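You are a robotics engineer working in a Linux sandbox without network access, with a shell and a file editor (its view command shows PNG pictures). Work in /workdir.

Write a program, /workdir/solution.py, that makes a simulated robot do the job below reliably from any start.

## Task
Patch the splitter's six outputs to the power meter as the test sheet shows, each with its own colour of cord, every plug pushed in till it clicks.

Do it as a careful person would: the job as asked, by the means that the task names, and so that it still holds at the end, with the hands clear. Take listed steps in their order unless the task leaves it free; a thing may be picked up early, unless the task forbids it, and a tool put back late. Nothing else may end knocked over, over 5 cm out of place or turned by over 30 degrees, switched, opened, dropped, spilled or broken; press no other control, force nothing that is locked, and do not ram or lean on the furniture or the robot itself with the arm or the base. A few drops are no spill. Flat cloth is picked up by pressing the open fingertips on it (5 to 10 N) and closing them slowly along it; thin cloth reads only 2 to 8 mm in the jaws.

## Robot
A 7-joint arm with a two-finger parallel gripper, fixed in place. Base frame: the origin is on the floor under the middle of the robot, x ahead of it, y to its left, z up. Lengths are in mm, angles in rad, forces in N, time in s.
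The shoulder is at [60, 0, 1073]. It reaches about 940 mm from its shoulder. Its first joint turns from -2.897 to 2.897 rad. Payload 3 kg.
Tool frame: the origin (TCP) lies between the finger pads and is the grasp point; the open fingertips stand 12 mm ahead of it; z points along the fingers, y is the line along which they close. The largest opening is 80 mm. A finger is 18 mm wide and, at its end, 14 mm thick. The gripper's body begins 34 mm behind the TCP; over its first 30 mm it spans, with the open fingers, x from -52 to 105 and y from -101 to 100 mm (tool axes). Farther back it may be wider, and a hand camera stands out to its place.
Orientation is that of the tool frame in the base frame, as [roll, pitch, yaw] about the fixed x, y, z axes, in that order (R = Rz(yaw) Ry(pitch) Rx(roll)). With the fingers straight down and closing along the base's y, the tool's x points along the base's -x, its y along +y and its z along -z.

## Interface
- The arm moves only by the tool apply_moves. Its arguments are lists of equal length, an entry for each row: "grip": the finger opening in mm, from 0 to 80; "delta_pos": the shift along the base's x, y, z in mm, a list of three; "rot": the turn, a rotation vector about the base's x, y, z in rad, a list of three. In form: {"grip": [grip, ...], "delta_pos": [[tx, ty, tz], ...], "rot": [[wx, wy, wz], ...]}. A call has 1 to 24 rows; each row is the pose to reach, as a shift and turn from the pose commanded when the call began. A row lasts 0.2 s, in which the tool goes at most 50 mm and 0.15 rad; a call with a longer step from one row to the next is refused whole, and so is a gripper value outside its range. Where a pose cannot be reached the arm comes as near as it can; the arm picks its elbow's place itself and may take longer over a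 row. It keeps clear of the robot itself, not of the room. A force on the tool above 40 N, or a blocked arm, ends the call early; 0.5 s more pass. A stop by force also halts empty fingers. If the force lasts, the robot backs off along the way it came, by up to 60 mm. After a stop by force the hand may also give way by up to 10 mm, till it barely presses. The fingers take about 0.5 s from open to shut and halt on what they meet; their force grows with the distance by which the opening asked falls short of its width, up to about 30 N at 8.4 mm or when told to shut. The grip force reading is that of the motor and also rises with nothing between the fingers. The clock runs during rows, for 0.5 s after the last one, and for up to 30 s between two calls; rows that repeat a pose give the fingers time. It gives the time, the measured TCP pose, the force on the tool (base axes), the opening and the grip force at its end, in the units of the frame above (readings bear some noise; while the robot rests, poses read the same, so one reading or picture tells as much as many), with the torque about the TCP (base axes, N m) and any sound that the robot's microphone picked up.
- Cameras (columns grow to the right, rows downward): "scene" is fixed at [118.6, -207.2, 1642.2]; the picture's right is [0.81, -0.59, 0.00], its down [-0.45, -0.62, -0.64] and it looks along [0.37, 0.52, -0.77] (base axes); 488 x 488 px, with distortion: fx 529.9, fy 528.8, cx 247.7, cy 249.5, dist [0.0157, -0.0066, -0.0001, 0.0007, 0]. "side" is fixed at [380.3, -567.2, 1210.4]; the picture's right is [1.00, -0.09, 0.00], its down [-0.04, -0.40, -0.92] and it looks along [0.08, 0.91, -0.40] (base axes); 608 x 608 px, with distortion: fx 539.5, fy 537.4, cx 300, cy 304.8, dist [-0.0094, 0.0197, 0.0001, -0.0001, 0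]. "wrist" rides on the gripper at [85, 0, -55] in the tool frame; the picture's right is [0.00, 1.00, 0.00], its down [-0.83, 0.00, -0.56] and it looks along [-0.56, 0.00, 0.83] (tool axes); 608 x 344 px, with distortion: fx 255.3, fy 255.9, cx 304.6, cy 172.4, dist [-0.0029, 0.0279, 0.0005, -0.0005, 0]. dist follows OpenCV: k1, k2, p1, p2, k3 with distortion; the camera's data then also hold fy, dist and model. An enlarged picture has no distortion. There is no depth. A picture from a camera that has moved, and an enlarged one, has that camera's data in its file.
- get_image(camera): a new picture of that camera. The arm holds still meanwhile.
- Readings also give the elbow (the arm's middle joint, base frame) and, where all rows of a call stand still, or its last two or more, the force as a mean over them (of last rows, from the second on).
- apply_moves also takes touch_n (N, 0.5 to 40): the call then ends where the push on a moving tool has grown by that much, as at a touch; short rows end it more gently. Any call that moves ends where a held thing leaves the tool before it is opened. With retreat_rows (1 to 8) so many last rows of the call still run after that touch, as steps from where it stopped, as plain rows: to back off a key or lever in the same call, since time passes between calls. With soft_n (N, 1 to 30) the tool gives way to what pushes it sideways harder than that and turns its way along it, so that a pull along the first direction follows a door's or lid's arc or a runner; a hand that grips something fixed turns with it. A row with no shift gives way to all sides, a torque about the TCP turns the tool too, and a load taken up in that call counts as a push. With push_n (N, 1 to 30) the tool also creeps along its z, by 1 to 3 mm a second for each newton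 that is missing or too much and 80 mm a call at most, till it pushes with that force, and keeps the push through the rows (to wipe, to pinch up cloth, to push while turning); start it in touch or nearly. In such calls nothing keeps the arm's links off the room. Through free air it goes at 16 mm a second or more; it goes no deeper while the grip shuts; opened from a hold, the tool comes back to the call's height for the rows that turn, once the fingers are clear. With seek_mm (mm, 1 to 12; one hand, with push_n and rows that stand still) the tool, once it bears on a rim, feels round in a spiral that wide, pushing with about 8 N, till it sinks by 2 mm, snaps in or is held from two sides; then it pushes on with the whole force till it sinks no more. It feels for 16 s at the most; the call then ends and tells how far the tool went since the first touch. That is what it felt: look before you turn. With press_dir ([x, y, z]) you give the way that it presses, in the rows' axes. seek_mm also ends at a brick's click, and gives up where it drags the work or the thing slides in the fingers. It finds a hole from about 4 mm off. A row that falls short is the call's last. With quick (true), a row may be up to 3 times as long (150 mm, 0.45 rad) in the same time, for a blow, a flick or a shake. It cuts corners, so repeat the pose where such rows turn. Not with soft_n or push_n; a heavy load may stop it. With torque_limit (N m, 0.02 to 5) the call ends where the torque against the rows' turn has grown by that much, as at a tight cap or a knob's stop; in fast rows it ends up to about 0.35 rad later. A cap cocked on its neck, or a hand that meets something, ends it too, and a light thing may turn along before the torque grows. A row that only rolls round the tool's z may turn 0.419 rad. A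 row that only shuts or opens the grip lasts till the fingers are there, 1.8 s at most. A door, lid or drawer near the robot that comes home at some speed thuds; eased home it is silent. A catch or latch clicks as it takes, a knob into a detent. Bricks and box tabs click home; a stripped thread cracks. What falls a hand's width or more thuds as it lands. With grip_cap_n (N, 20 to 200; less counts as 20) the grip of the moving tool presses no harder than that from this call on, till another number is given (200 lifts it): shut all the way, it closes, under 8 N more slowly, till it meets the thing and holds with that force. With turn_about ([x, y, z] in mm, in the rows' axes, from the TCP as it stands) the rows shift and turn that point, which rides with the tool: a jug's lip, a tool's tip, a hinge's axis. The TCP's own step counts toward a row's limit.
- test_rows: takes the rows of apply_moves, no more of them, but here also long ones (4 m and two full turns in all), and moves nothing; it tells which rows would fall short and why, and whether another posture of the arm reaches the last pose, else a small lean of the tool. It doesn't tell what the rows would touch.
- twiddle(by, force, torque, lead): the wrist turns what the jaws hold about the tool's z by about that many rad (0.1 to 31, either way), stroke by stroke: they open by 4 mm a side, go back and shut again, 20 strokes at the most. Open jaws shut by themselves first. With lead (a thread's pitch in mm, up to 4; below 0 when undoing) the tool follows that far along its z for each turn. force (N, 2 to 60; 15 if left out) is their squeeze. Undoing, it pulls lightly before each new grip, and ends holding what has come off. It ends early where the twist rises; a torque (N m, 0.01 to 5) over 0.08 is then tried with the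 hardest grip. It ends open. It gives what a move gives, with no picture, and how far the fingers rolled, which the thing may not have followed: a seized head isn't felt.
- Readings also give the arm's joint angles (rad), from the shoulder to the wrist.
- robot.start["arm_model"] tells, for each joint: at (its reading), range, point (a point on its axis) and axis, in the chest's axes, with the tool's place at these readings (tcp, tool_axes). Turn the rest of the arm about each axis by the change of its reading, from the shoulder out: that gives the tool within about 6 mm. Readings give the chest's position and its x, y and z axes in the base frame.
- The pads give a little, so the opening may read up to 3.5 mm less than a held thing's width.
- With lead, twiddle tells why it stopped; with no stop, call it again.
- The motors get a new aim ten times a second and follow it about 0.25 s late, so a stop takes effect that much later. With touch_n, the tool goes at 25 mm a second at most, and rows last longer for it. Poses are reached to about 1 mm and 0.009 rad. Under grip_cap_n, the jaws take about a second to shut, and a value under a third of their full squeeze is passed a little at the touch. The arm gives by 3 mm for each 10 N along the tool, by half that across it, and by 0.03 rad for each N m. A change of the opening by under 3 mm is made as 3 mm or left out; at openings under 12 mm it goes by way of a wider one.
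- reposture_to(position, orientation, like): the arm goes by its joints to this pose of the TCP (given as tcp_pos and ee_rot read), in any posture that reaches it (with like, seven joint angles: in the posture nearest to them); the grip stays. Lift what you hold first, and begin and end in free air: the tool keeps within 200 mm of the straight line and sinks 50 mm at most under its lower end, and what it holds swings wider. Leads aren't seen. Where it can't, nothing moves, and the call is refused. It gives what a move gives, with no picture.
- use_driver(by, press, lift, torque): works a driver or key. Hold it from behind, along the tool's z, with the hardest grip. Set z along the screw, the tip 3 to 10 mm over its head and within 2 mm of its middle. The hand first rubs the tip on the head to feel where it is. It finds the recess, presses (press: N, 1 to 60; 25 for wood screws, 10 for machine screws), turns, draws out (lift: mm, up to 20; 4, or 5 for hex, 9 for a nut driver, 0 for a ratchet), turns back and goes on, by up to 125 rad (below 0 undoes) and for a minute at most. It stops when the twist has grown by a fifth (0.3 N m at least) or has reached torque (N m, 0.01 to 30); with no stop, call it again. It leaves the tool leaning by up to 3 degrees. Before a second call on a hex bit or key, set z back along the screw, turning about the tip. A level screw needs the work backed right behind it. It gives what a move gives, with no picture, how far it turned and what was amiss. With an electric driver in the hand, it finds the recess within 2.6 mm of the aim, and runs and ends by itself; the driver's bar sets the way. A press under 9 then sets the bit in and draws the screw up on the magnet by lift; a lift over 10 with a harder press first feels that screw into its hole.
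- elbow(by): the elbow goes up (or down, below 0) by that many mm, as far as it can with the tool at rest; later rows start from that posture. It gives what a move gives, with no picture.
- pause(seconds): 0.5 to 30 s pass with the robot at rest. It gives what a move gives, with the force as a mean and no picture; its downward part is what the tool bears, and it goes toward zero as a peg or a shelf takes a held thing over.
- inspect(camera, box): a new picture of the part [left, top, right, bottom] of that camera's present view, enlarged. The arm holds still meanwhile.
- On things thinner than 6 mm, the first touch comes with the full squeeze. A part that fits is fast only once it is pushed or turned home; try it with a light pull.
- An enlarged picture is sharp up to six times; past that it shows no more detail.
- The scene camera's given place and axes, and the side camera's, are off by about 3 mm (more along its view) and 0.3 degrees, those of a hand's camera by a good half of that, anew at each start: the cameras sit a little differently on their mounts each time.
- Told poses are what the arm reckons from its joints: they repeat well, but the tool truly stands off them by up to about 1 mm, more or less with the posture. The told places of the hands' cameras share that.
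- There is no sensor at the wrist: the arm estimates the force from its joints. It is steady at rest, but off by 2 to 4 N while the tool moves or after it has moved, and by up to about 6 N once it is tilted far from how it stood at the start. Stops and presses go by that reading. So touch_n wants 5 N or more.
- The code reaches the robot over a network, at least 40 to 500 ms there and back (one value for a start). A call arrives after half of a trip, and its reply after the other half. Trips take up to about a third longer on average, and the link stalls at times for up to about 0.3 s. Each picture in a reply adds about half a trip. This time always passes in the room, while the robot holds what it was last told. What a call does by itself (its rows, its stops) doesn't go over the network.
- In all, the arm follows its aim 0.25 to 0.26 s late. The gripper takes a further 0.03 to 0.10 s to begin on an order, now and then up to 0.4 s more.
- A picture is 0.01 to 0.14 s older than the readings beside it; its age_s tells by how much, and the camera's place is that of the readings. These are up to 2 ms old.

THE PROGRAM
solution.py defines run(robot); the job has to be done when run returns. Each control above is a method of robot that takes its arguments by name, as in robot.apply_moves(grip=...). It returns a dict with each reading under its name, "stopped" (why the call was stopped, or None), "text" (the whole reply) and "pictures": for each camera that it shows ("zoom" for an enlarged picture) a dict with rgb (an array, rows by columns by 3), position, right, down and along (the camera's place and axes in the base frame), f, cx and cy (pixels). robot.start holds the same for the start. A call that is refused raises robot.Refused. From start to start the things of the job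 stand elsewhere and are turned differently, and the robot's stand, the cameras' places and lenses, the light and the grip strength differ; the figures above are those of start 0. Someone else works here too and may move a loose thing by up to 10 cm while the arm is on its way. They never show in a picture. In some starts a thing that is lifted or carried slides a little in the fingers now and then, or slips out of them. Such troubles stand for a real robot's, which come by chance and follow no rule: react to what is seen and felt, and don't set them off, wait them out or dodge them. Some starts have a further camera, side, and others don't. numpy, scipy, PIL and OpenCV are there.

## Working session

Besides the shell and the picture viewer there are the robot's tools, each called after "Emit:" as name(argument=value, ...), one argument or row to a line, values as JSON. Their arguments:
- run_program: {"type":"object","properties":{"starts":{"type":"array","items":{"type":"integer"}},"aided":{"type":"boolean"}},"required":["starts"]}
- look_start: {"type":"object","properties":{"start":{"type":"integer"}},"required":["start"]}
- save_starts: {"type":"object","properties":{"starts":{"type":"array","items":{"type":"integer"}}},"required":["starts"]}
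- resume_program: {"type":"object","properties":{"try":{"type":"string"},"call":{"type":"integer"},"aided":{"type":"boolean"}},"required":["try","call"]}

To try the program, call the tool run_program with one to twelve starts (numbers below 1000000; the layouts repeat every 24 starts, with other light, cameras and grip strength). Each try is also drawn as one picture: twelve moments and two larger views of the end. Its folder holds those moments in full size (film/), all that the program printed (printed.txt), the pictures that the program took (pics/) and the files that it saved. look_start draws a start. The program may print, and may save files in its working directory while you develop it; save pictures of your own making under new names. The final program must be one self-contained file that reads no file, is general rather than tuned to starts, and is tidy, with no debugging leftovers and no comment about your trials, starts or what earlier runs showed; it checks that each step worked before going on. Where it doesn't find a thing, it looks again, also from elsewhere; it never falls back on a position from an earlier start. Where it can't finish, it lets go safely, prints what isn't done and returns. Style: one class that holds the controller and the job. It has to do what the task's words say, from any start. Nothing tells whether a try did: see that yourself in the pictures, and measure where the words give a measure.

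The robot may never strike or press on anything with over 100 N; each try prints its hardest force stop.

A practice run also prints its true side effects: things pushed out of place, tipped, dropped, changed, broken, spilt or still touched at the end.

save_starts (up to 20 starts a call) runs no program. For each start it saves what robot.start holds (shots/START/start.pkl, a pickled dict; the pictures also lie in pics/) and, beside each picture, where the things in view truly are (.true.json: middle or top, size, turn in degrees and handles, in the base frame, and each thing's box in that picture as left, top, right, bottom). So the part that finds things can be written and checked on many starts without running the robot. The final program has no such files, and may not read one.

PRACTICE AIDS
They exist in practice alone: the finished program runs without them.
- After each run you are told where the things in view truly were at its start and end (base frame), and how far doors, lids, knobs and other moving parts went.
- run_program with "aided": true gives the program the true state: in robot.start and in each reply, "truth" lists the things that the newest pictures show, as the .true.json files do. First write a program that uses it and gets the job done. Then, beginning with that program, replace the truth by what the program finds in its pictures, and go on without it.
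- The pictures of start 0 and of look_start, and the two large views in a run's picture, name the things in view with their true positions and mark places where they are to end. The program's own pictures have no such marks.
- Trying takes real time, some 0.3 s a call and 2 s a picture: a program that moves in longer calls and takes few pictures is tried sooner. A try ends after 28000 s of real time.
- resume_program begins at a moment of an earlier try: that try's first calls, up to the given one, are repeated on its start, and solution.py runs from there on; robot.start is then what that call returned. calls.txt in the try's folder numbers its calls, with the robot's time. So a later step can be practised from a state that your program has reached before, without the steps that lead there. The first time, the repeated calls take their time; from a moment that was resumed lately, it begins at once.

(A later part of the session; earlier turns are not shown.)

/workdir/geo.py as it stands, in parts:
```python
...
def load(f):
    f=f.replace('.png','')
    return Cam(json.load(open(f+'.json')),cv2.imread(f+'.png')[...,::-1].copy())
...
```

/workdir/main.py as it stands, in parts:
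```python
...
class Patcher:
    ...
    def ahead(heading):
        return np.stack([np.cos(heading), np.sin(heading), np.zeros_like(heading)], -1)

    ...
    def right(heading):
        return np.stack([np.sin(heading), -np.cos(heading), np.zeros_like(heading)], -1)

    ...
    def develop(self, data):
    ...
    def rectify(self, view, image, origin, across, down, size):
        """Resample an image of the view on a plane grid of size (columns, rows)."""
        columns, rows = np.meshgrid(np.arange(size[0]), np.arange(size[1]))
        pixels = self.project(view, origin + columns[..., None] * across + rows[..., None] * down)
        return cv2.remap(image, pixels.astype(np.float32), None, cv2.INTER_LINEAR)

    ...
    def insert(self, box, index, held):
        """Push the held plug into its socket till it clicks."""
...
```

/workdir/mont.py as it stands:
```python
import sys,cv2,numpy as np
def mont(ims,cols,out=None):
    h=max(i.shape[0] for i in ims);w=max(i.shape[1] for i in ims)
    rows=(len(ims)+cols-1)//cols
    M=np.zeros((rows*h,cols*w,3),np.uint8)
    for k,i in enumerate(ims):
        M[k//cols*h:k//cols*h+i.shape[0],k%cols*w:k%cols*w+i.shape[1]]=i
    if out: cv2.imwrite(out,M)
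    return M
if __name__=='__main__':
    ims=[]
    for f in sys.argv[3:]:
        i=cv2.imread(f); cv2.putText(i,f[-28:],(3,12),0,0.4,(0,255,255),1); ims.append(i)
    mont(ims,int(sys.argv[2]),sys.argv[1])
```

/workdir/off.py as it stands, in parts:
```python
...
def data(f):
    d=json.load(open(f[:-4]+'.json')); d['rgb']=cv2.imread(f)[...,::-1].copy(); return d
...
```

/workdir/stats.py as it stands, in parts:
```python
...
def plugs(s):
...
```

```bash
cd /workdir; sed -n 900,1070p main.py; cat sh.py; cat off.py
```

```text
        if self.clearance(start - self.ahead(self.heading) * 15, self.heading, self.LEAN) > 5:
            start -= self.ahead(self.heading) * 15
        turn = self.turn_between(start, self.heading, goal, box.heading)

        def is_clear(via):
            return all(self.clearance(begin + share * (end - begin), self.heading + turn * (part + share) / 2,
                                      self.LEAN) > 6
                       for part, (begin, end) in enumerate(((start, via), (via, goal))) for share in np.linspace(0, 1, 9))

        middle = (start + goal) / 2
        detours = [middle - self.ahead(self.work_heading()) * back + UP * up
                   for back, up in ((0, 0), (30, 20), (60, 40), (90, 70))]
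        via = next((via for via in detours if is_clear(via)), detours[-1])
        path = ((start, self.heading), (via, self.heading + turn / 2), (goal, box.heading))
        return all(self.drag(pos, heading, self.LEAN) and self.holding() for pos, heading in path)

    def press(self, forward, rest, limit, end):
        """Push on in small steps till the latch clicks, the force passes a limit or the hand the end."""
        for _ in range(14):
            self.rows([forward * 1.0, forward * 2.0, forward * 2.0])
            push = (rest - self.force) @ forward
            print('   press', round((self.pos - end) @ forward, 1), round(push, 1), self.reply.get('heard'))
            if self.reply.get('heard'):
                return True
            if push > limit or (self.pos - end) @ forward > 5 or not self.holding():
                break
        return False

    def ease_off(self, forward, rest):
        self.rows([forward * ((self.force - rest) @ forward) / self.STIFFNESS] * 2)

    def insert(self, box, index, held):
        """Push the held plug into its socket till it clicks."""
        fit = self.fit_row(self.picture(), box.centre, box.heading)
        print('refit', (fit.centre - box.centre).round(1), np.degrees(fit.heading - box.heading).round(1),
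              round(fit.score, 1))
        if fit.score < 5:
            return False
        self.update_box(box, fit)
        forward = self.ahead(box.heading)
        mouth = self.socket(box, index) - forward * held.nose + UP * held.drop
        end = mouth + forward * self.SOCKET_DEPTH
        self.move(mouth - forward * 12, box.heading, self.LEAN, step=12)
        if not self.settle(mouth - forward * 4, box.heading, self.LEAN, 0.5) or not self.holding():
            return False
        rest = self.force
        self.rows(np.outer([2, 4, 5, 5], forward))
        clicked = self.press(forward, rest, 13, end)
        if not clicked and self.holding():
            self.ease_off(forward, rest)
            self.rows(np.zeros((3, 3)), push_n=10, seek_mm=4, press_dir=forward.tolist())
            print('   seek', (self.pos - end).round(1), self.reply.get('heard'), self.reply['stopped'])
            clicked = bool(self.reply.get('heard')) or self.press(forward, rest, 22, end)
        print('insert', clicked, 'lateral', round((self.pos - end) @ self.right(box.heading), 1),
              'z', round(self.pos[2] - end[2], 1))
        self.ease_off(forward, rest)
        return clicked

    def withdraw(self):
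        """Let go of a seated plug and rise clear of it."""
        self.set_grip(self.OPENING)
        self.move(self.pos + UP * 18 - self.ahead(self.heading) * 8, step=10)
        self.move(self.pos + UP * 15 - self.ahead(self.heading) * 22)
        self.rise()

    def give_back(self, box):
        """Take a plug that did not go in away from its box and lay it down."""
        self.move(self.pos - self.ahead(box.heading) * 20, step=4, touch_n=10)
        self.drag(self.at_height(self.pos - self.ahead(box.heading) * 90, 60))
        self.put_down()

    def plug_in(self, plug, high):
        ends = self.open_ends(plug.colour)
        mates = [other for other in self.loose if other.colour == plug.colour and other is not plug]
        side = self.boxes[1].centre - self.boxes[0].centre
        reference = mates[0].centre if mates else self.work_point(0, 0)
        end = ends[0] if len(ends) == 1 else int((plug.centre - reference) @ side > 0)
        box, index = self.boxes[end], self.sheet[plug.colour][end]
        seat = self.socket(box, index) - self.ahead(box.heading) * 15 + UP * 11
        held = self.pick(plug, high, [(self.staging(box, index), box.heading, self.LEAN),
                                      (seat, box.heading, self.LEAN)])
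        if held is None:
            return False
        if not self.carry(box, index):
            print('carry failed', self.reply['stopped'], self.reply['grip_width'], self.force)
            self.put_down()
        elif self.insert(box, index, held):
            self.withdraw()
            self.plugged.add((plug.colour, end))
            self.loose = [other for other in self.loose if other is not plug]
            print(f'{plug.colour} plugged into the {("splitter", "meter")[end]} at {self.reply["time"]:.0f} s')
            return True
        else:
            self.give_back(box)
        plug.centre = self.at_height(self.pos, self.PLUG_AXIS)
        return False

    # ------------------------------------------------------------------ the job

    def is_walled_in(self, plug):
        return self.clearance(self.at_height(plug.centre, self.tip_drop(self.LEAN)), plug.heading, self.LEAN) <= 5

    def next_plug(self, setbacks):
        """Plugs against a box come first, then those that slack loops of cord would soon cover."""
        heading, middle = self.work_heading(), self.work_point(0, 0)

        def rank(plug):
            offset = plug.centre - middle
            return (abs(offset @ self.right(heading)) + abs(offset @ self.ahead(heading)) / 2
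                    - 1000 * self.is_walled_in(plug) + 400 * max(setbacks[plug.colour] - 3, 0))

        return min(self.loose, key=rank, default=None)

    def handle(self, plug, tries):
        """Do the next thing that a plug needs; tells whether it went in."""
        direct = self.accessible(plug.centre, plug.heading) and not self.meets_plug(plug, plug.centre, plug.heading)
        crossed, crowded = self.is_crossed(plug), self.is_crowded(plug)
        print('handle', plug.colour, plug.centre.round(1), np.degrees(plug.heading).round(), round(float(plug.likeness), 2),
              'direct', direct, 'crossed', crossed, 'crowded', crowded, 'cord', len(plug.cord) * 5)
        if any(self.is_walled_in(other) for other in [plug]) or not direct or (crossed and tries % 4 < 3):
            hold = self.choose_hold(plug)
            if hold is None or (self.is_walled_in(plug) and hold.cost > 80) or not self.relay(plug, hold):
                self.rake(plug)
            return False
        return self.plug_in(plug, crowded or crossed)

    def patch_all(self):
        setbacks = dict.fromkeys(self.sheet, 0)
        searches = 0
        for _ in range(70):
            if len(self.plugged) == 2 * len(self.sheet):
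                return
            expected = self.next_plug(setbacks)
            if expected is None:
                searches += 1
                if searches > 4:
                    return
                self.survey(close=searches > 1)
                continue
            plug = self.examine(expected)
            if plug is None:
                continue
            if self.handle(plug, setbacks[plug.colour]):
                setbacks[plug.colour] = searches = 0
            else:
                setbacks[plug.colour] += 1

    def run(self):
        try:
            self.locate_boxes()
            self.read_sheet()
            self.make_room()
            self.survey()
            self.patch_all()
        except (RuntimeError, self.robot.Refused) as trouble:
            print('stopped:', trouble)
        self.rise()
        for box in self.boxes:
            self.face_view(box)
        print('plugged', len(self.plugged))


def run(robot):
    Patcher(robot).run()
import glob,cv2,sys
from mont import mont
run=sys.argv[1]; lo=int(sys.argv[2]) if len(sys.argv)>2 else 1; hi=int(sys.argv[3]) if len(sys.argv)>3 else 9999
d=glob.glob(f'runs/{run}*')[0]
fs=[f for f in sorted(glob.glob(d+'/pics/*.png'),key=lambda f:int(f.split('/')[-1].split('_')[0])) if 'scene' not in f and lo<=int(f.split('/')[-1].split('_')[0])<=hi]
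ims=[cv2.imread(f) for f in fs]
ims=[i[132:476] if i.shape[0]>400 else i for i in ims]
for i,f in zip(ims,fs): cv2.putText(i,f[-14:],(3,12),0,0.4,(0,255,255),1)
mont(ims[:15],3 if len(ims)>4 else 2,'v/a.png'); print(len(ims))
"""offline helpers: a Patcher that looks at saved pictures"""
import json,pickle,glob,cv2,numpy as np,time
from types import SimpleNamespace as NS
from scipy.spatial.transform import Rotation
import main
def data(f):
    d=json.load(open(f[:-4]+'.json')); d['rgb']=cv2.imread(f)[...,::-1].copy(); return d
def mk():
    st=pickle.load(open('shots/0/start.pkl','rb')); return main.Patcher(NS(start=st,Refused=Exception))
def see(P,f,grip=80):
    d=data(f)
    if 'dist' in d:
        A=np.array([d['right'],d['down'],d['along']]); T=np.array([[0,1,0],[-.829,0,-.559],[-.559,0,.829]])
        R=Rotation.from_matrix(A.T@T); P.note(dict(tcp_pos=np.array(d['position'])-R.apply(P.CAMERA),ee_rot=R.as_euler('xyz'),force=[0,0,0],grip_width=grip))
    return P.develop(d)
```

```bash
cd /workdir; cp main.py solution.py
```

```text
(no output)
```

Emit:
run_program(
  starts=[0],
)

```text
start 0: the program ran to its end; ended at 963 s after 573 calls; force stops 2, the hardest at 40 N; side effects: none; picture: runs/021_start0/film.png
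truly, at the start (base frame, mm): blue patch cord middle [435.0, 427.0, 742.0]; blue plug middle [436.0, 725.0, 744.0], turned 0.0 degrees; blue plug middle [437.0, 129.0, 744.0], turned -180.0 degrees; orange patch cord middle [374.0, 309.0, 742.0]; orange plug middle [352.0, 603.0, 744.0], turned 2.0 degrees; orange plug middle [388.0, 18.0, 744.0], turned -173.0 degrees; green patch cord middle [562.0, 391.0, 742.0]; green plug middle [592.0, 688.0, 744.0], turned -6.0 degrees; green plug middle [533.0, 94.0, 744.0], turned 174.0 degrees; brown patch cord middle [445.0, 264.0, 743.0]; brown plug middle [331.0, 525.0, 746.0], turned 45.0 degrees; brown plug middle [477.0, -28.0, 744.0], turned -176.0 degrees; red patch cord middle [586.0, 235.0, 742.0]; red plug middle [592.0, 533.0, 744.0], turned -1.0 degrees; red plug middle [581.0, -63.0, 744.0], turned 179.0 degrees; yellow patch cord middle [346.0, 433.0, 742.0]
truly, at the end (base frame, mm): blue patch cord middle [487.0, 462.0, 748.0]; blue plug middle [624.0, 632.0, 745.0], turned -103.0 degrees; blue plug middle [589.0, 268.0, 782.0], turned -103.0 degrees; orange patch cord middle [501.0, 402.0, 745.0]; orange plug middle [624.0, 563.0, 746.0], turned -133.0 degrees; orange plug middle [579.0, 184.0, 746.0], turned 170.0 degrees; green patch cord middle [490.0, 394.0, 754.0]; green plug middle [627.0, 551.0, 782.0], turned -93.0 degrees; green plug middle [573.0, 194.0, 782.0], turned -103.0 degrees; brown patch cord middle [501.0, 348.0, 758.0]; brown plug middle [624.0, 513.0, 781.0], turned -93.0 degrees; brown plug middle [599.0, 305.0, 782.0], turned -103.0 degrees; red patch cord middle [563.0, 238.0, 742.0]; red plug middle [526.0, 532.0, 744.0], turned -3.0 degrees; red plug middle [581.0, -58.0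, 744.0], turned 179.0 degrees; yellow patch cord middle [463.0, 369.0, 754.0]
d 170
handle red [579.4 -56.5 741.9] -90.0 0.98 direct False crossed False crowded False cord 170
handle red [578.4 -56.5 741.9] -91.0 0.98 direct False crossed False crowded False cord 170
handle red [578.4 -56.4 741.9] -91.0 0.98 direct False crossed False crowded False cord 170
handle red [579.4 -56.4 741.9] -89.0 0.98 direct False crossed False crowded False cord 170
handle red [579.4 -56.4 741.9] -90.0 0.99 direct False crossed False crowded False cord 170
handle red [579.4 -56.4 741.9] -90.0 0.98 direct False crossed False crowded False cord 170
handle red [579.4 -56.4 741.9] -90.0 0.99 direct False crossed False crowded False cord 170
handle red [579.4 -56.4 741.9] -90.0 0.99 direct False crossed False crowded False cord 170
handle red [579.4 -56.4 741.9] -90.0 0.99 direct False crossed False crowded False cord 170
handle red [578.4 -56.4 741.9] -91.0 0.98 direct False crossed False crowded False cord 170
handle red [579.4 -56.4 741.9] -90.0 0.98 direct False crossed False crowded False cord 170
handle red [579.4 -56.4 741.9] -90.0 0.99 direct False crossed False crowded False cord 170
handle red [578.4 -56.4 741.9] -91.0 0.99 direct False crossed False crowded False cord 170
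handle red [579.4 -56.4 741.9] -90.0 0.99 direct False crossed False crowded False cord 170
handle red [579.4 -56.4 741.9] -90.0 0.98 direct False crossed False crowded False cord 170
handle red [579.4 -56.4 741.9] -90.0 0.99 direct False crossed False crowded False cord 170
handle red [579.4 -56.4 741.9] -90.0 0.99 direct False crossed False crowded False cord 170
handle red [578.4 -56.4 741.9] -91.0 0.98 direct False crossed False crowded False cord 170
handle red [579.4 -56.4 741.9] -90.0 0.98 direct False crossed False crowded False cord 170
handle red [579.4 -56.4 741.9] -90.0 0.98 direct False crossed False crowded False cord 170
handle red [579.4 -56.4 741.9] -89.0 0.98 direct False crossed False crowded False cord 170
handle red [579.4 -56.4 741.9] -90.0 0.99 direct False crossed False crowded False cord 170
handle red [579.4 -56.4 741.9] -90.0 0.99 direct False crossed False crowded False cord 170
handle red [579.4 -56.4 741.9] -90.0 0.98 direct False crossed False crowded False cord 170
handle red [579.4 -56.4 741.9] -90.0 0.99 direct False crossed False crowded False cord 170
handle red [578.4 -56.4 741.9] -91.0 0.98 direct False crossed False crowded False cord 170
handle red [579.4 -56.4 741.9] -90.0 0.99 direct False crossed False crowded False cord 170
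plugged 9
```

```bash
cd /workdir; grep -v '^handle red' runs/021_start0/printed.txt | cut -c1-400; ls runs/021_start0 runs/021_start0/film; ls runs/021_start0/pics | wc -l
```

```text
pads [145. 131. 155.] mount [2.53 0.5  2.87]
box [621.4 528.9 780.2] -1.0 21.5
box [601.  246.5 779.6] -12.9 18.7
proud 26.3 (np.float64(-38.0), np.float64(21.0)) 0.0
proud 15.2 (np.float64(114.0), np.float64(5.0)) 15.1
proud 13.0 None 0.0
survey [('blue', 433.0, 726.0, 90, 0.98), ('blue', 435.0, 131.0, -90, 0.98), ('yellow', 393.0, 143.0, -84, 0.98), ('red', 590.0, 534.0, 88, 0.97), ('green', 591.0, 690.0, 83, 0.97), ('brown', 328.0, 524.0, 134, 0.97), ('brown', 475.0, -26.0, -84, 0.97), ('orange', 348.0, 604.0, 93, 0.97), ('green', 531.0, 96.0, -96, 0.96), ('orange', 385.0, 21.0, -83, 0.94), ('yellow', 382.0, 230.0, 98, 0.75)]
rake red 55.0 8 37 98
handle green [531.5  96.2 741.9] -94.0 0.98 direct False crossed False crowded False cord 200
rake green 60.0 8 29 109
handle green [591.1 688.3 741.9] 80.0 0.97 direct False crossed False crowded False cord 200
rake green 65.0 8 49 91
rake red 55.0 8 73 62
handle green [577.9 685.5 741.9] 62.0 0.98 direct False crossed False crowded False cord 200
rake green 55.0 8 74 61
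rake red 55.0 8 87 48
handle green [563.9 684.7 741.9] 59.0 0.99 direct False crossed False crowded False cord 200
relay green 20.0 27 [512. 619. 742.] 53
handle brown [474.3 -27.7 741.9] -86.0 0.98 direct False crossed False crowded False cord 200
relay brown 15.0 25 [442.   7. 742.] -82
handle brown [477.2 -31.1 741.9] -85.0 0.98 direct False crossed False crowded False cord 200
relay brown 20.0 27 [445.   9. 742.] -82
handle green [512.  107.1 741.9] -71.0 0.99 direct False crossed False crowded False cord 200
rake green 55.0 8 65 70
handle brown [330.1 525.5 741.9] 133.0 0.96 direct True crossed False crowded True cord 165
pick brown high 3.5 10.4
handle brown [327.4 524.7 741.9] 135.0 0.98 direct True crossed False crowded True cord 165
pick brown high 3.4 10.4
handle orange [350.2 602.5 741.9] 91.0 0.97 direct False crossed False crowded False cord 200
relay orange 20.0 27 [368. 553. 742.] 83
handle orange [366.6 581.6 741.9] 100.0 0.98 direct True crossed False crowded False cord 200
pick orange deep 2.7 8.0
refit [ 0.3 -0.7  0. ] -0.2 26.1
   press -5.7 2.3 None
   press -4.1 5.7 None
   press -3.0 8.6 None
   press -1.5 9.5 None
   press 0.6 9.2 snap
insert True lateral -0.5 z -0.2
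orange plugged into the splitter at 388 s
handle blue [435.7 130.4 741.9] -88.0 0.98 direct True crossed False crowded True cord 195
pick blue high 4.5 8.0
refit [ 0.4 -0.4  0. ] 0.1 21.8
   press -6.0 6.2 None
   press -4.6 8.4 None
   press -4.1 11.6 None
   press -1.2 8.7 snap
insert True lateral -0.3 z 0.3
blue plugged into the meter at 428 s
handle green [477.6 106.5 741.9] -84.0 0.99 direct False crossed False crowded False cord 195
relay green 30.0 30 [469. 200. 742.] -53
handle yellow [396.4 138.4 741.9] -88.0 0.98 direct True crossed False crowded True cord 200
pick yellow high 3.6 8.4
refit [0.3 0.2 0. ] -0.2 18.9
   press -6.5 5.0 None
   press -5.7 8.0 None
   press -4.6 11.0 None
   press -3.7 13.3 None
   seek [-3.3 -0.7  0.1] None stopped in row 3: it sank and bears again, or is held from two sides; the commanded pose is now the measured one
   press -3.1 4.1 None
   press -3.0 10.4 None
   press -1.9 10.7 None
   press 0.4 10.6 snap
insert True lateral 0.8 z 0.1
yellow plugged into the meter at 506 s
handle blue [434.1 749.5 741.9] 91.0 0.99 direct True crossed False crowded False cord 200
pick blue deep 2.9 8.0
refit [-0.2  1.1  0. ] 0.8 21.8
   press -4.9 2.1 None
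   press -3.6 4.2 None
   press -2.7 5.4 None
   press -2.1 9.6 None
   press 0.0 10.6 None
   press 0.9 12.9 None
   press 2.4 12.8 None
   press 4.4 12.1 None
   press 6.3 12.9 snap
insert True lateral -1.4 z -0.4
blue plugged into the splitter at 563 s
handle yellow [300.5 724.6 741.9] 96.0 0.98 direct True crossed False crowded False cord 200
pick yellow deep 2.9 8.0
refit [0.4 0.5 0. ] -1.9 23.2
   press -4.6 0.1 None
   press -3.4 1.6 None
   press -2.1 4.3 None
   press -0.8 6.3 None
   press 1.0 8.0 None
   press 2.5 8.0 None
   press 4.7 8.7 snap
insert True lateral -0.6 z -0.4
yellow plugged into the splitter at 616 s
handle brown [311.8 498.1 741.9] 160.0 0.97 direct True crossed False crowded False cord 185
pick brown deep 2.9 8.2
refit [1.7 0.7 0. ] 0.5 18.7
   press -3.9 -0.8 None
   press -3.4 1.1 None
   press -2.1 3.3 None
   press -1.3 6.5 None
   press 0.8 9.0 None
   press 2.3 8.7 snap
insert True lateral -0.0 z -0.3
brown plugged into the splitter at 666 s
handle brown [446.4 -11.5 741.9] -92.0 0.98 direct True crossed False crowded False cord 200
pick brown deep 2.5 8.0
refit [ 0.  -0.6  0. ] 0.3 18.6
   press -6.1 5.0 None
   press -5.3 7.4 None
   press -3.8 9.7 None
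   press -1.8 9.3 None
   press 0.3 9.5 snap
insert True lateral 0.0 z 0.4
brown plugged into the meter at 717 s
handle green [488.1 144.  741.9] -70.0 0.99 direct True crossed False crowded False cord 200
pick green deep 2.4 8.0
refit [-0.4  0.2  0. ] -0.2 15.2
   press -7.0 7.7 None
   press -5.9 11.2 None
   press -5.0 12.9 None
   press -2.6 10.9 None
   press -0.7 11.6 snap
insert True lateral 0.2 z 0.1
green plugged into the meter at 758 s
handle green [522.1 642.1 741.9] 36.0 0.99 direct True crossed False crowded False cord 200
pick green deep 2.9 8.0
refit [-0.2  0.3  0. ] 0.1 15.3
   press -5.9 4.7 None
   press -4.6 5.7 None
   press -3.7 9.3 None
   press -1.0 9.1 snap
insert True lateral 0.1 z -0.2
green plugged into the splitter at 801 s
handle orange [598.2 607.5 741.9] 23.0 0.72 direct True crossed False crowded False cord 175
pick orange deep 5.6 0
plugged 9
runs/021_start0:
calls.txt
film
film.png
pics
printed.txt
solution.py

runs/021_start0/film:
00_0s.png
01_38s.png
02_75s.png
03_114s.png
04_160s.png
05_224s.png
06_318s.png
07_441s.png
08_624s.png
09_737s.png
10_861s.png
11_963s.png
188
```

View /workdir/runs/021_start0/film.png

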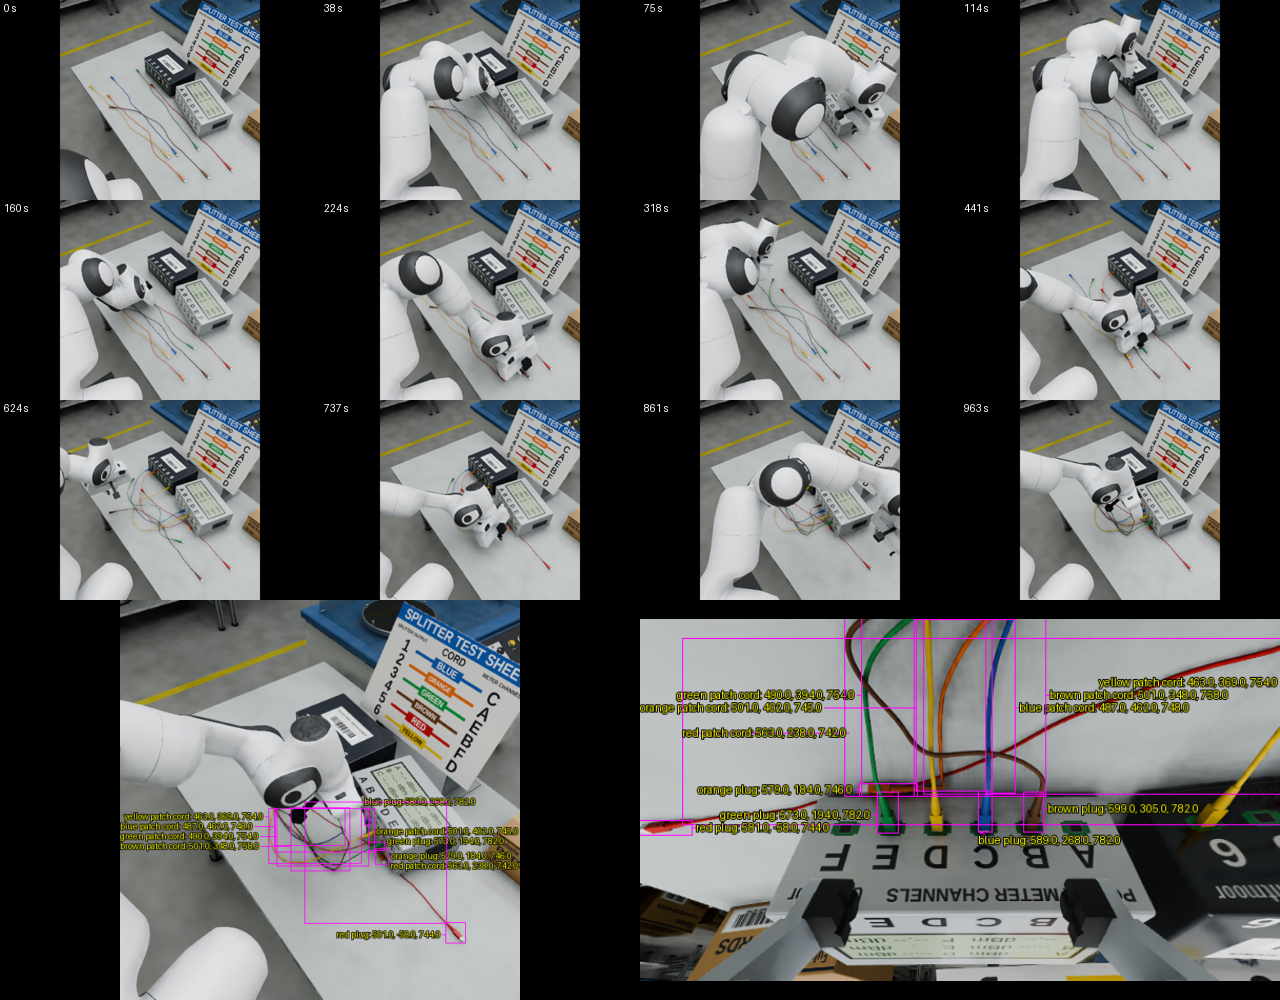

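```bash
cd /workdir; head -c 1500 runs/021_start0/calls.txt; echo; grep -n -i 'force\|stopp' runs/021_start0/calls.txt | cut -c1-200 | head -20; ls runs/021_start0/pics | grep png | tr '\n' ' '; nproc
```

```text
1 2.6 s apply_moves
2 4.2 s apply_moves
3 4.3 s get_image
4 6.1 s apply_moves
5 6.2 s inspect
6 9.5 s apply_moves
7 9.6 s get_image
8 12.4 s apply_moves
9 12.4 s get_image
10 15.2 s apply_moves
11 15.3 s get_image
12 18.2 s apply_moves
13 18.2 s test_rows
14 19.4 s apply_moves
15 22.6 s apply_moves
16 25.9 s apply_moves
17 26.9 s apply_moves
18 28.1 s apply_moves
19 29.2 s apply_moves
20 29.4 s get_image
21 30.9 s apply_moves
22 31.0 s test_rows
23 32.1 s apply_moves
24 35.4 s apply_moves
25 37.6 s apply_moves
26 38.5 s apply_moves
27 39.7 s apply_moves
28 41.1 s apply_moves
29 41.2 s get_image
30 43.1 s apply_moves
31 43.2 s get_image
32 46.6 s apply_moves
33 46.6 s get_image
34 51.0 s apply_moves
35 51.0 s get_image
36 55.3 s apply_moves
37 55.3 s get_image
38 58.0 s apply_moves
39 58.0 s test_rows
40 59.6 s apply_moves
41 60.6 s apply_moves
42 62.5 s apply_moves
43 63.4 s apply_moves
44 65.6 s apply_moves
45 66.8 s apply_moves
46 68.1 s apply_moves
47 69.5 s apply_moves
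48 70.4 s apply_moves
49 71.8 s apply_moves
50 75.2 s apply_moves
51 75.2 s get_image
52 79.4 s apply_moves
53 79.4 s test_rows
54 81.0 s apply_moves
55 82.0 s apply_moves
56 83.9 s apply_moves
57 84.8 s apply_moves
58 87.0 s apply_moves
59 88.3 s apply_moves
60 89.6 s apply_moves
61 91.0 s apply_moves
62 91.9 s apply_moves
63 93.3 s apply_moves
64 95.7 s apply_moves
65 95.8 s get_image
66 98.2 s apply_moves
67 98.2 s test_rows
68 100.0 s apply_moves
69 100.9 s apply_moves
70 103.0 s apply_moves
71 104.0 s 
000_scene.png 000_side.png 000_wrist.png 003_wrist.png 006_zoom.png 008_wrist.png 011_wrist.png 013_wrist.png 024_wrist.png 035_wrist.png 038_wrist.png 040_wrist.png 043_wrist.png 045_wrist.png 063_wrist.png 080_wrist.png 097_wrist.png 111_wrist.png 126_wrist.png 143_wrist.png 160_wrist.png 162_wrist.png 176_wrist.png 192_wrist.png 205_wrist.png 208_wrist.png 221_wrist.png 234_wrist.png 237_wrist.png 252_wrist.png 264_wrist.png 279_wrist.png 290_wrist.png 306_wrist.png 321_wrist.png 332_wrist.png 353_wrist.png 355_wrist.png 366_wrist.png 387_wrist.png 398_wrist.png 416_wrist.png 429_wrist.png 446_wrist.png 457_wrist.png 475_wrist.png 477_wrist.png 488_wrist.png 503_wrist.png 505_wrist.png 517_wrist.png 531_wrist.png 544_wrist.png 546_wrist.png 548_wrist.png 550_wrist.png 552_wrist.png 554_wrist.png 556_wrist.png 558_wrist.png 560_wrist.png 562_wrist.png 564_wrist.png 566_wrist.png 569_wrist.png 571_wrist.png 573_wrist.png 575_wrist.png 577_wrist.png 579_wrist.png 581_wrist.png 583_wrist.png 585_wrist.png 587_wrist.png 589_wrist.png 591_wrist.png 593_wrist.png 595_wrist.png 598_wrist.png 600_wrist.png 602_wrist.png 604_wrist.png 606_wrist.png 608_wrist.png 610_wrist.png 612_wrist.png 614_wrist.png 616_wrist.png 618_wrist.png 620_wrist.png 622_wrist.png 624_wrist.png 627_wrist.png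 629_wrist.png 2
```

```bash
cd /workdir; cat > pm.py <<'E'
import glob,cv2,sys
from mont import mont
d=glob.glob(f'runs/{sys.argv[1]}*')[0]
fs=[glob.glob(f'{d}/pics/{int(n):03d}_*.png')[0] for n in sys.argv[2:]]
ims=[cv2.imread(f) for f in fs]
ims=[cv2.resize(i,(608,344)) if i.shape[:2]!=(344,608) else i for i in ims]
for i,f in zip(ims,fs): cv2.putText(i,f[-14:],(3,12),0,0.4,(0,255,255),1)
mont(ims,3 if len(ims)>4 else 2,'v/a.png')
E
python3 pm.py 021 252 264 332 353 355 366 387 398 416 429 505 517
```

```text
(no output)
```

View /workdir/v/a.png

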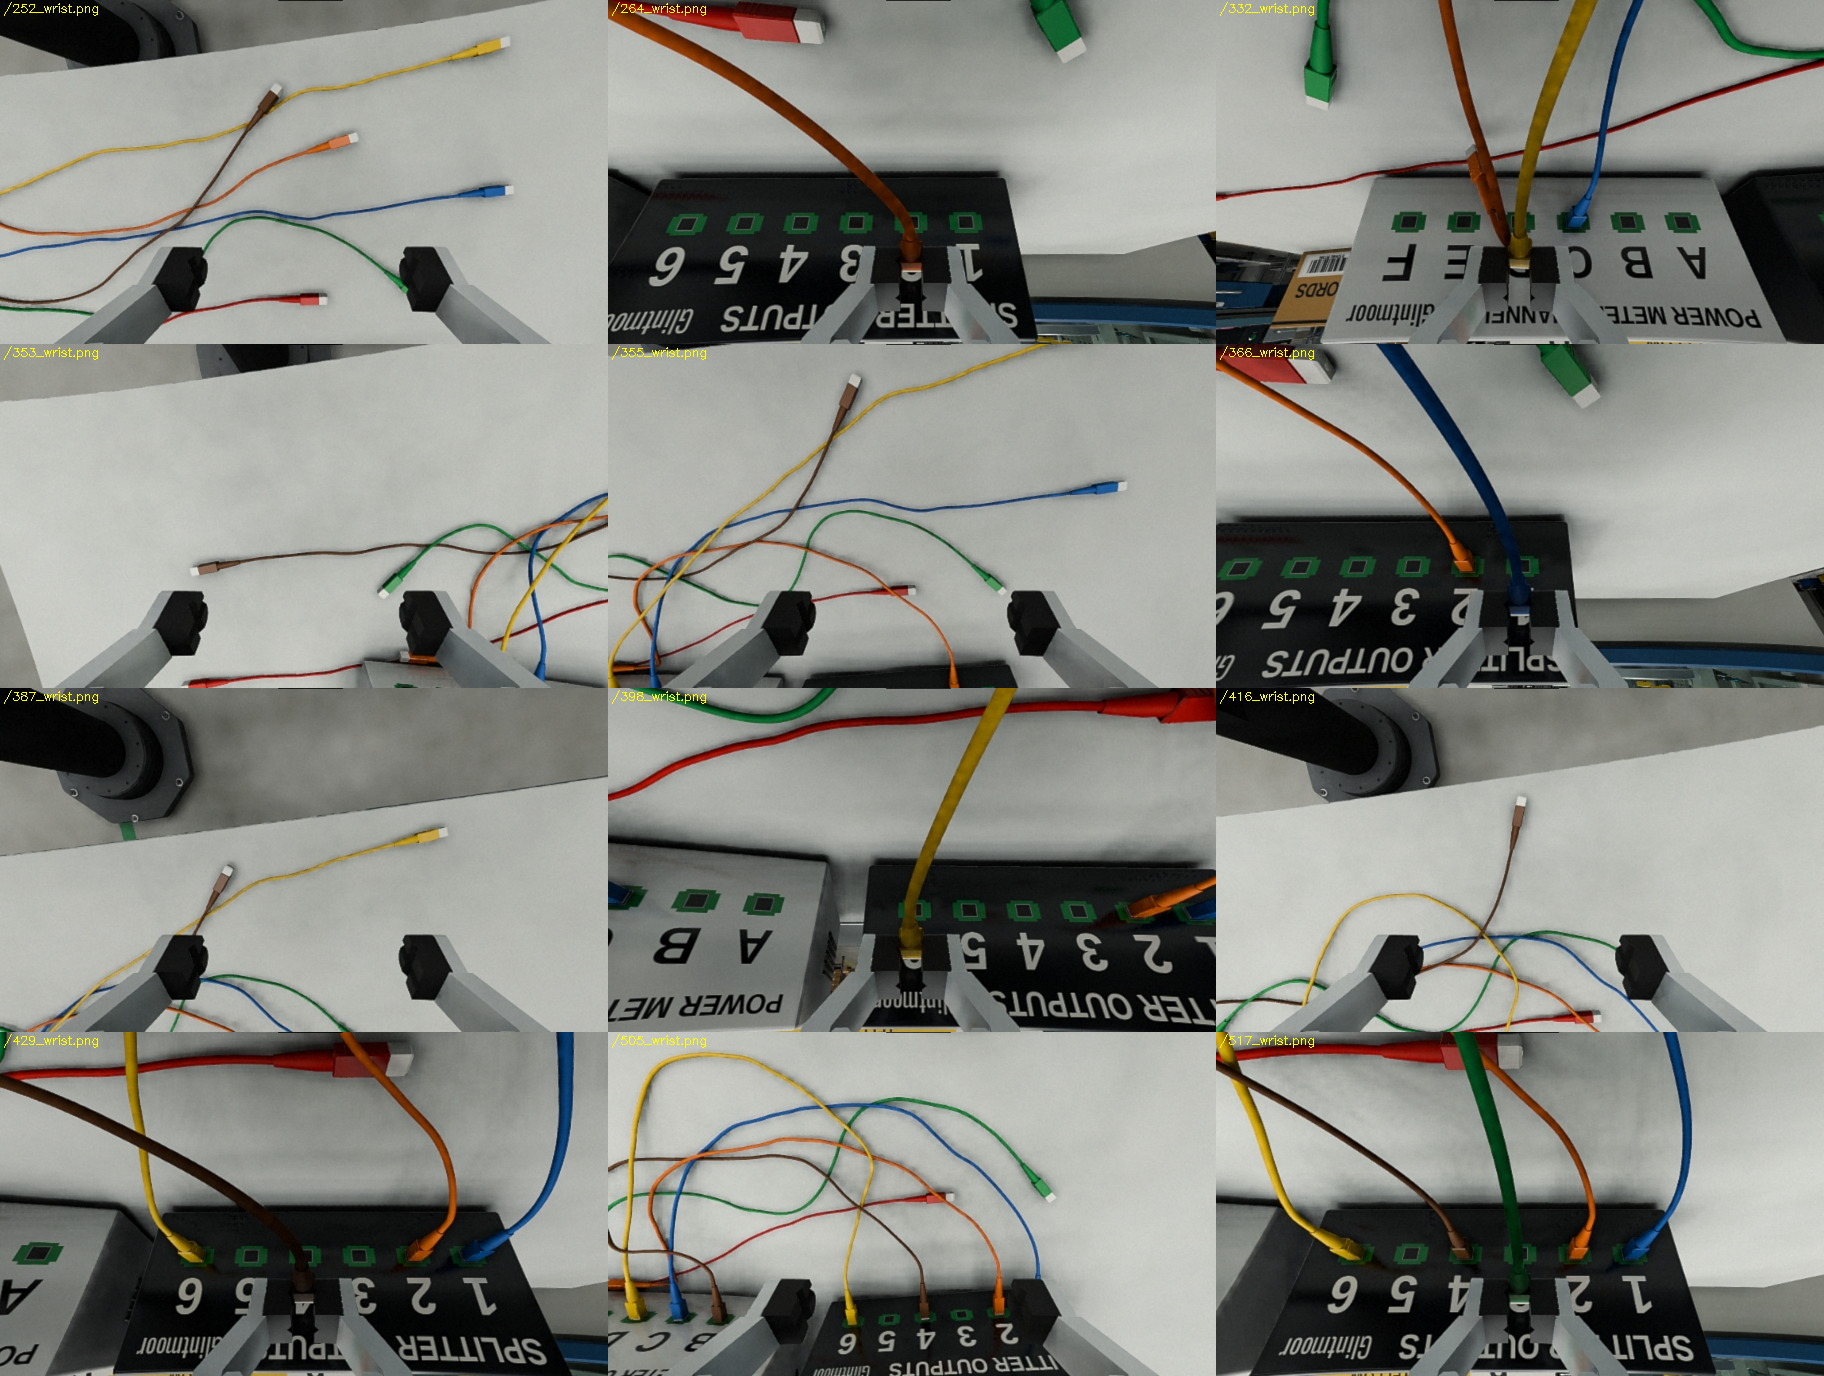

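```bash
cd /workdir; python3 pm.py 021 531 544 546 627 237 208; sed -n 478,500p runs/021_start0/calls.txt
```

```text
478 803.2 s apply_moves
479 803.2 s get_image
480 808.4 s apply_moves
481 808.5 s test_rows
482 810.0 s apply_moves
483 811.0 s apply_moves
484 812.0 s apply_moves
485 813.0 s apply_moves
486 813.9 s apply_moves
487 815.1 s apply_moves
488 816.5 s apply_moves
489 817.9 s apply_moves
490 820.0 s apply_moves
491 820.1 s get_image
492 825.9 s apply_moves
493 826.0 s get_image
494 829.2 s apply_moves
495 829.2 s get_image
496 832.4 s apply_moves
497 832.4 s get_image
498 835.9 s apply_moves
499 836.0 s get_image
500 839.1 s apply_moves
```

View /workdir/v/a.png

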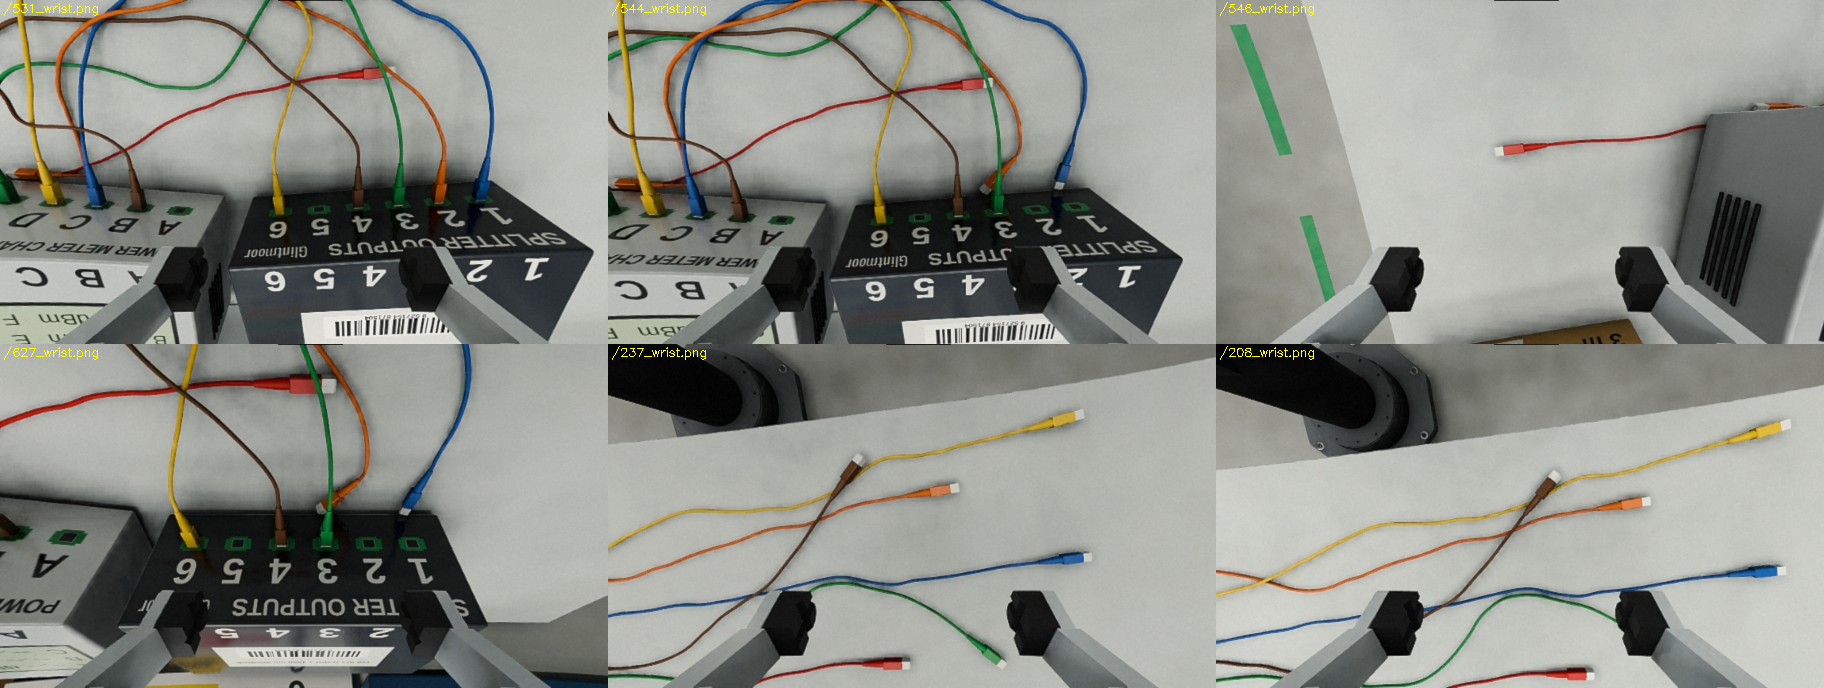

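```bash
cd /workdir; grep '^handle red' runs/021_start0/printed.txt | head -6; cat > t2.py <<'E'
import pickle,numpy as np,cv2,off
from mont import mont
B=pickle.load(open('boxes.pkl','rb')); print(B[0])
for s in range(0,40,3):
    st=pickle.load(open(f'shots/{s}/start.pkl','rb')); print(s,st['chest position'],np.round(st['tcp_pos']),st['arm_model']['joints'][1]['point'] if 'joints' in st['arm_model'] else list(st['arm_model']))
E
python3 t2.py
```

```text
handle red [590.2 533.1 741.9] 88.0 0.99 direct False crossed False crowded True cord 200
handle red [566.6 530.9 741.9] 70.0 0.99 direct False crossed False crowded False cord 200
handle red [548.9 532.6 741.9] 78.0 0.99 direct False crossed False crowded False cord 200
handle red [579.3 -55.8 741.9] -90.0 0.99 direct False crossed False crowded False cord 175
handle red [579.1 -56.2 741.9] -91.0 0.99 direct False crossed False crowded False cord 175
handle red [579.1 -56.2 741.9] -91.0 0.99 direct False crossed False crowded False cord 175
[(np.float64(5.9067127127034995), array([621.32305911, 532.2126195 , 782.        ]), np.float64(-0.013539015829253374)), (np.float64(7.988564999318206), array([602.59848915, 248.89480149, 782.        ]), np.float64(-0.22279472131917152))]
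0 [0.2, 0.0, 1072.9] [  83.  387. 1139.] ['at', 'range', 'point', 'axis', 'slides', 'tcp', 'tool_axes']
3 [0.1, 0.1, 1073.0] [ 384.  385. 1104.] ['at', 'range', 'point', 'axis', 'slides', 'tcp', 'tool_axes']
6 [0.1, 0.2, 1073.0] [ 361.  133. 1114.] ['at', 'range', 'point', 'axis', 'slides', 'tcp', 'tool_axes']
9 [0.2, -0.0, 1073.1] [  44.  377. 1104.] ['at', 'range', 'point', 'axis', 'slides', 'tcp', 'tool_axes']
12 [-0.0, 0.1, 1072.9] [ 388.  128. 1140.] ['at', 'range', 'point', 'axis', 'slides', 'tcp', 'tool_axes']
15 [-0.0, 0.0, 1073.1] [ 394.   21. 1109.] ['at', 'range', 'point', 'axis', 'slides', 'tcp', 'tool_axes']
18 [-0.0, 0.0, 1073.1] [ 150.  423. 1110.] ['at', 'range', 'point', 'axis', 'slides', 'tcp', 'tool_axes']
21 [0.1, 0.0, 1073.0] [  84.  436. 1048.] ['at', 'range', 'point', 'axis', 'slides', 'tcp', 'tool_axes']
24 [-0.0, 0.1, 1072.9] [ 128.  490. 1112.] ['at', 'range', 'point', 'axis', 'slides', 'tcp', 'tool_axes']
27 [-0.0, 0.1, 1073.1] [ 441.  155. 1034.] ['at', 'range', 'point', 'axis', 'slides', 'tcp', 'tool_axes']
30 [0.1, 0.0, 1073.0] [ 273. -378. 1076.] ['at', 'range', 'point', 'axis', 'slides', 'tcp', 'tool_axes']
33 [0.0, 0.1, 1072.9] [ 244.  412. 1096.] ['at', 'range', 'point', 'axis', 'slides', 'tcp', 'tool_axes']
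36 [0.0, -0.2, 1073.0] [ 202.  376. 1099.] ['at', 'range', 'point', 'axis', 'slides', 'tcp', 'tool_axes']
39 [0.3, -0.0, 1072.9] [ 495.  229. 1088.] ['at', 'range', 'point', 'axis', 'slides', 'tcp', 'tool_axes']
```

```bash
cd /workdir; cat > t2.py <<'E'
import pickle,numpy as np,cv2,off,glob
from mont import mont
B=pickle.load(open('boxes.pkl','rb'))
P=off.mk(); ims=[]
for s in range(23):
    f=glob.glob(f'shots/{s}/pics/*scene.png')[0]
    v=P.develop(off.data(f)); _,c,h=B[s][1]
    o=np.array([c[0],c[1],740.])+P.ahead(h)*330+P.right(h)*50
    im=P.rectify(v,v.rgb,o,P.right(h)*2.5,-P.ahead(h)*2.5,(220,220))
    im=np.clip(im[...,::-1],0,255).astype(np.uint8).copy()
    cv2.line(im,(0,132),(219,132),(255,0,255),1)
    for k in range(0,600,100): cv2.line(im,(int((k+80)/2.5),129),(int((k+80)/2.5),135),(255,0,255),1)
    cv2.putText(im,str(s),(3,212),0,0.5,(0,255,255),1); ims.append(im)
mont(ims,6,'v/a.png')
E
python3 t2.py
```

```text
(no output)
```

View /workdir/v/a.png

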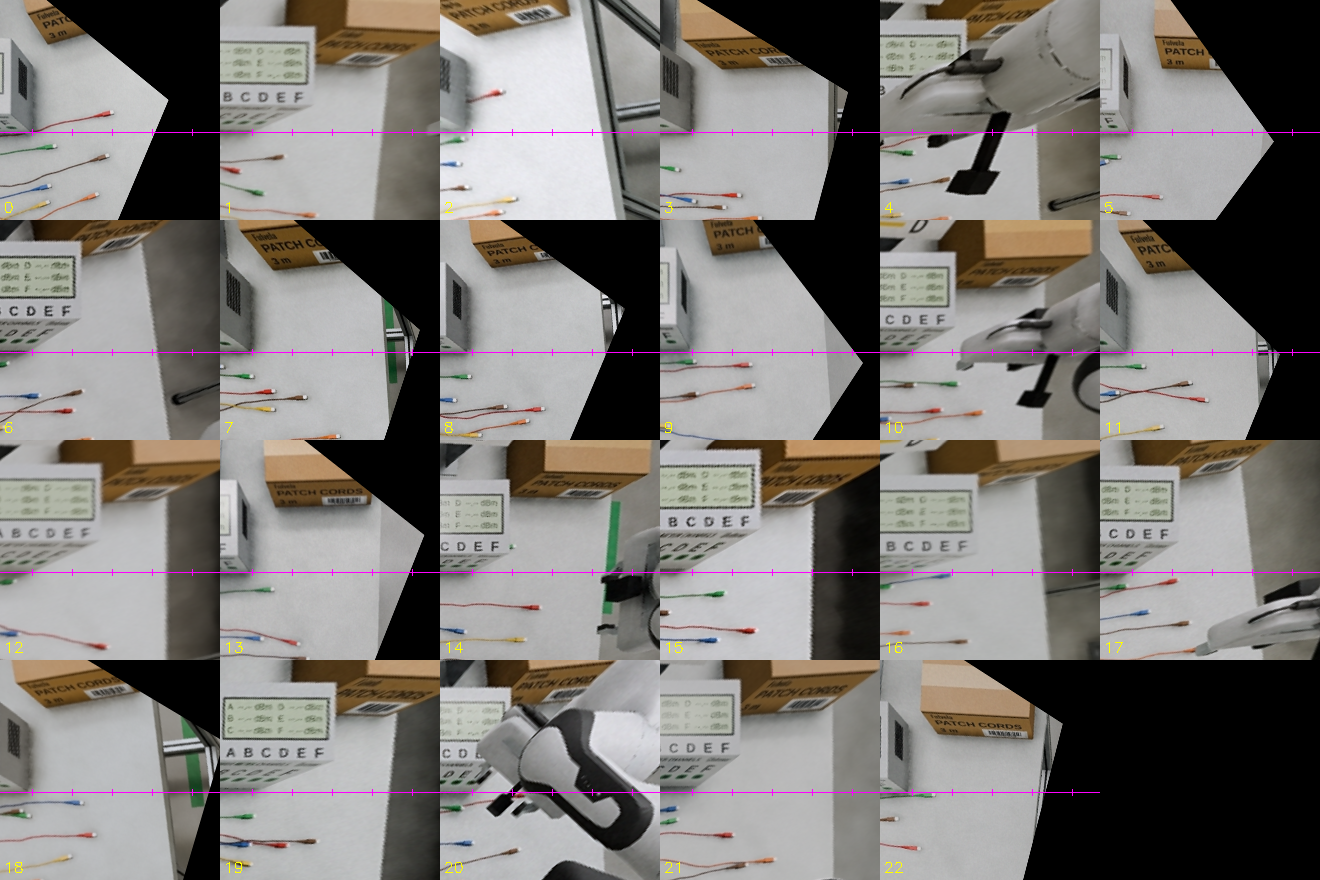

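```bash
cd /workdir; ls runs/012_start2/pics runs/013_start14/pics | grep png | tr '\n' ' '; cat > t3.py <<'E'
import pickle,numpy as np,cv2,off,glob
from mont import mont
B=pickle.load(open('boxes.pkl','rb'))
P=off.mk(); ims=[]
for s in [2,14,16,20,22,9,18,17]:
    d=glob.glob(f'runs/01[23]_start{s}')[0]
    f=sorted(glob.glob(d+'/pics/*wrist.png'))[-1]
    im=cv2.imread(f); cv2.putText(im,str(s),(3,15),0,0.5,(0,255,255),1); ims.append(im)
mont(ims,3,'v/a.png')
E
python3 t3.py; python3 - <<'E'
import pickle,numpy as np,sys
sys.path.insert(0,'/workdir')
import os; os.chdir('/workdir')
import stats
B=pickle.load(open('boxes.pkl','rb'))
for s in range(23):
    for p in stats.plugs(s):
        c=np.array(p[1] if not isinstance(p,dict) else p['middle'])[:2]
        for k in (0,1):
            _,bc,h=B[s][k]; a=np.array([np.cos(h),np.sin(h)]); r=np.array([np.sin(h),-np.cos(h)])
            f=(c-bc[:2])@a; x=(c-bc[:2])@r*(1 if k else -1)
            if x>120 and f>-25: print(s,k,p[0] if not isinstance(p,dict) else p['name'],round(x),round(f))
E
```

```text
000_scene.png 000_side.png 000_wrist.png 004_wrist.png 005_zoom.png 000_scene.png 000_side.png 000_wrist.png 004_wrist.png 005_zoom.png 0 1 red 309 48
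1 0 red 213 -7
2 0 blue 244 -12
2 1 red 195 85
3 0 green 213 8
4 0 green 201 59
4 1 red 253 -2
5 0 blue 228 1
6 0 green 270 -1
7 0 green 185 -16
8 0 green 197 4
14 1 green 205 61
15 0 brown 259 1
16 1 blue 195 -5
16 0 green 255 19
17 1 red 231 -18
18 0 green 199 12
20 0 green 213 83
20 1 red 240 -3
21 0 green 223 -3
22 1 green 170 -7
```

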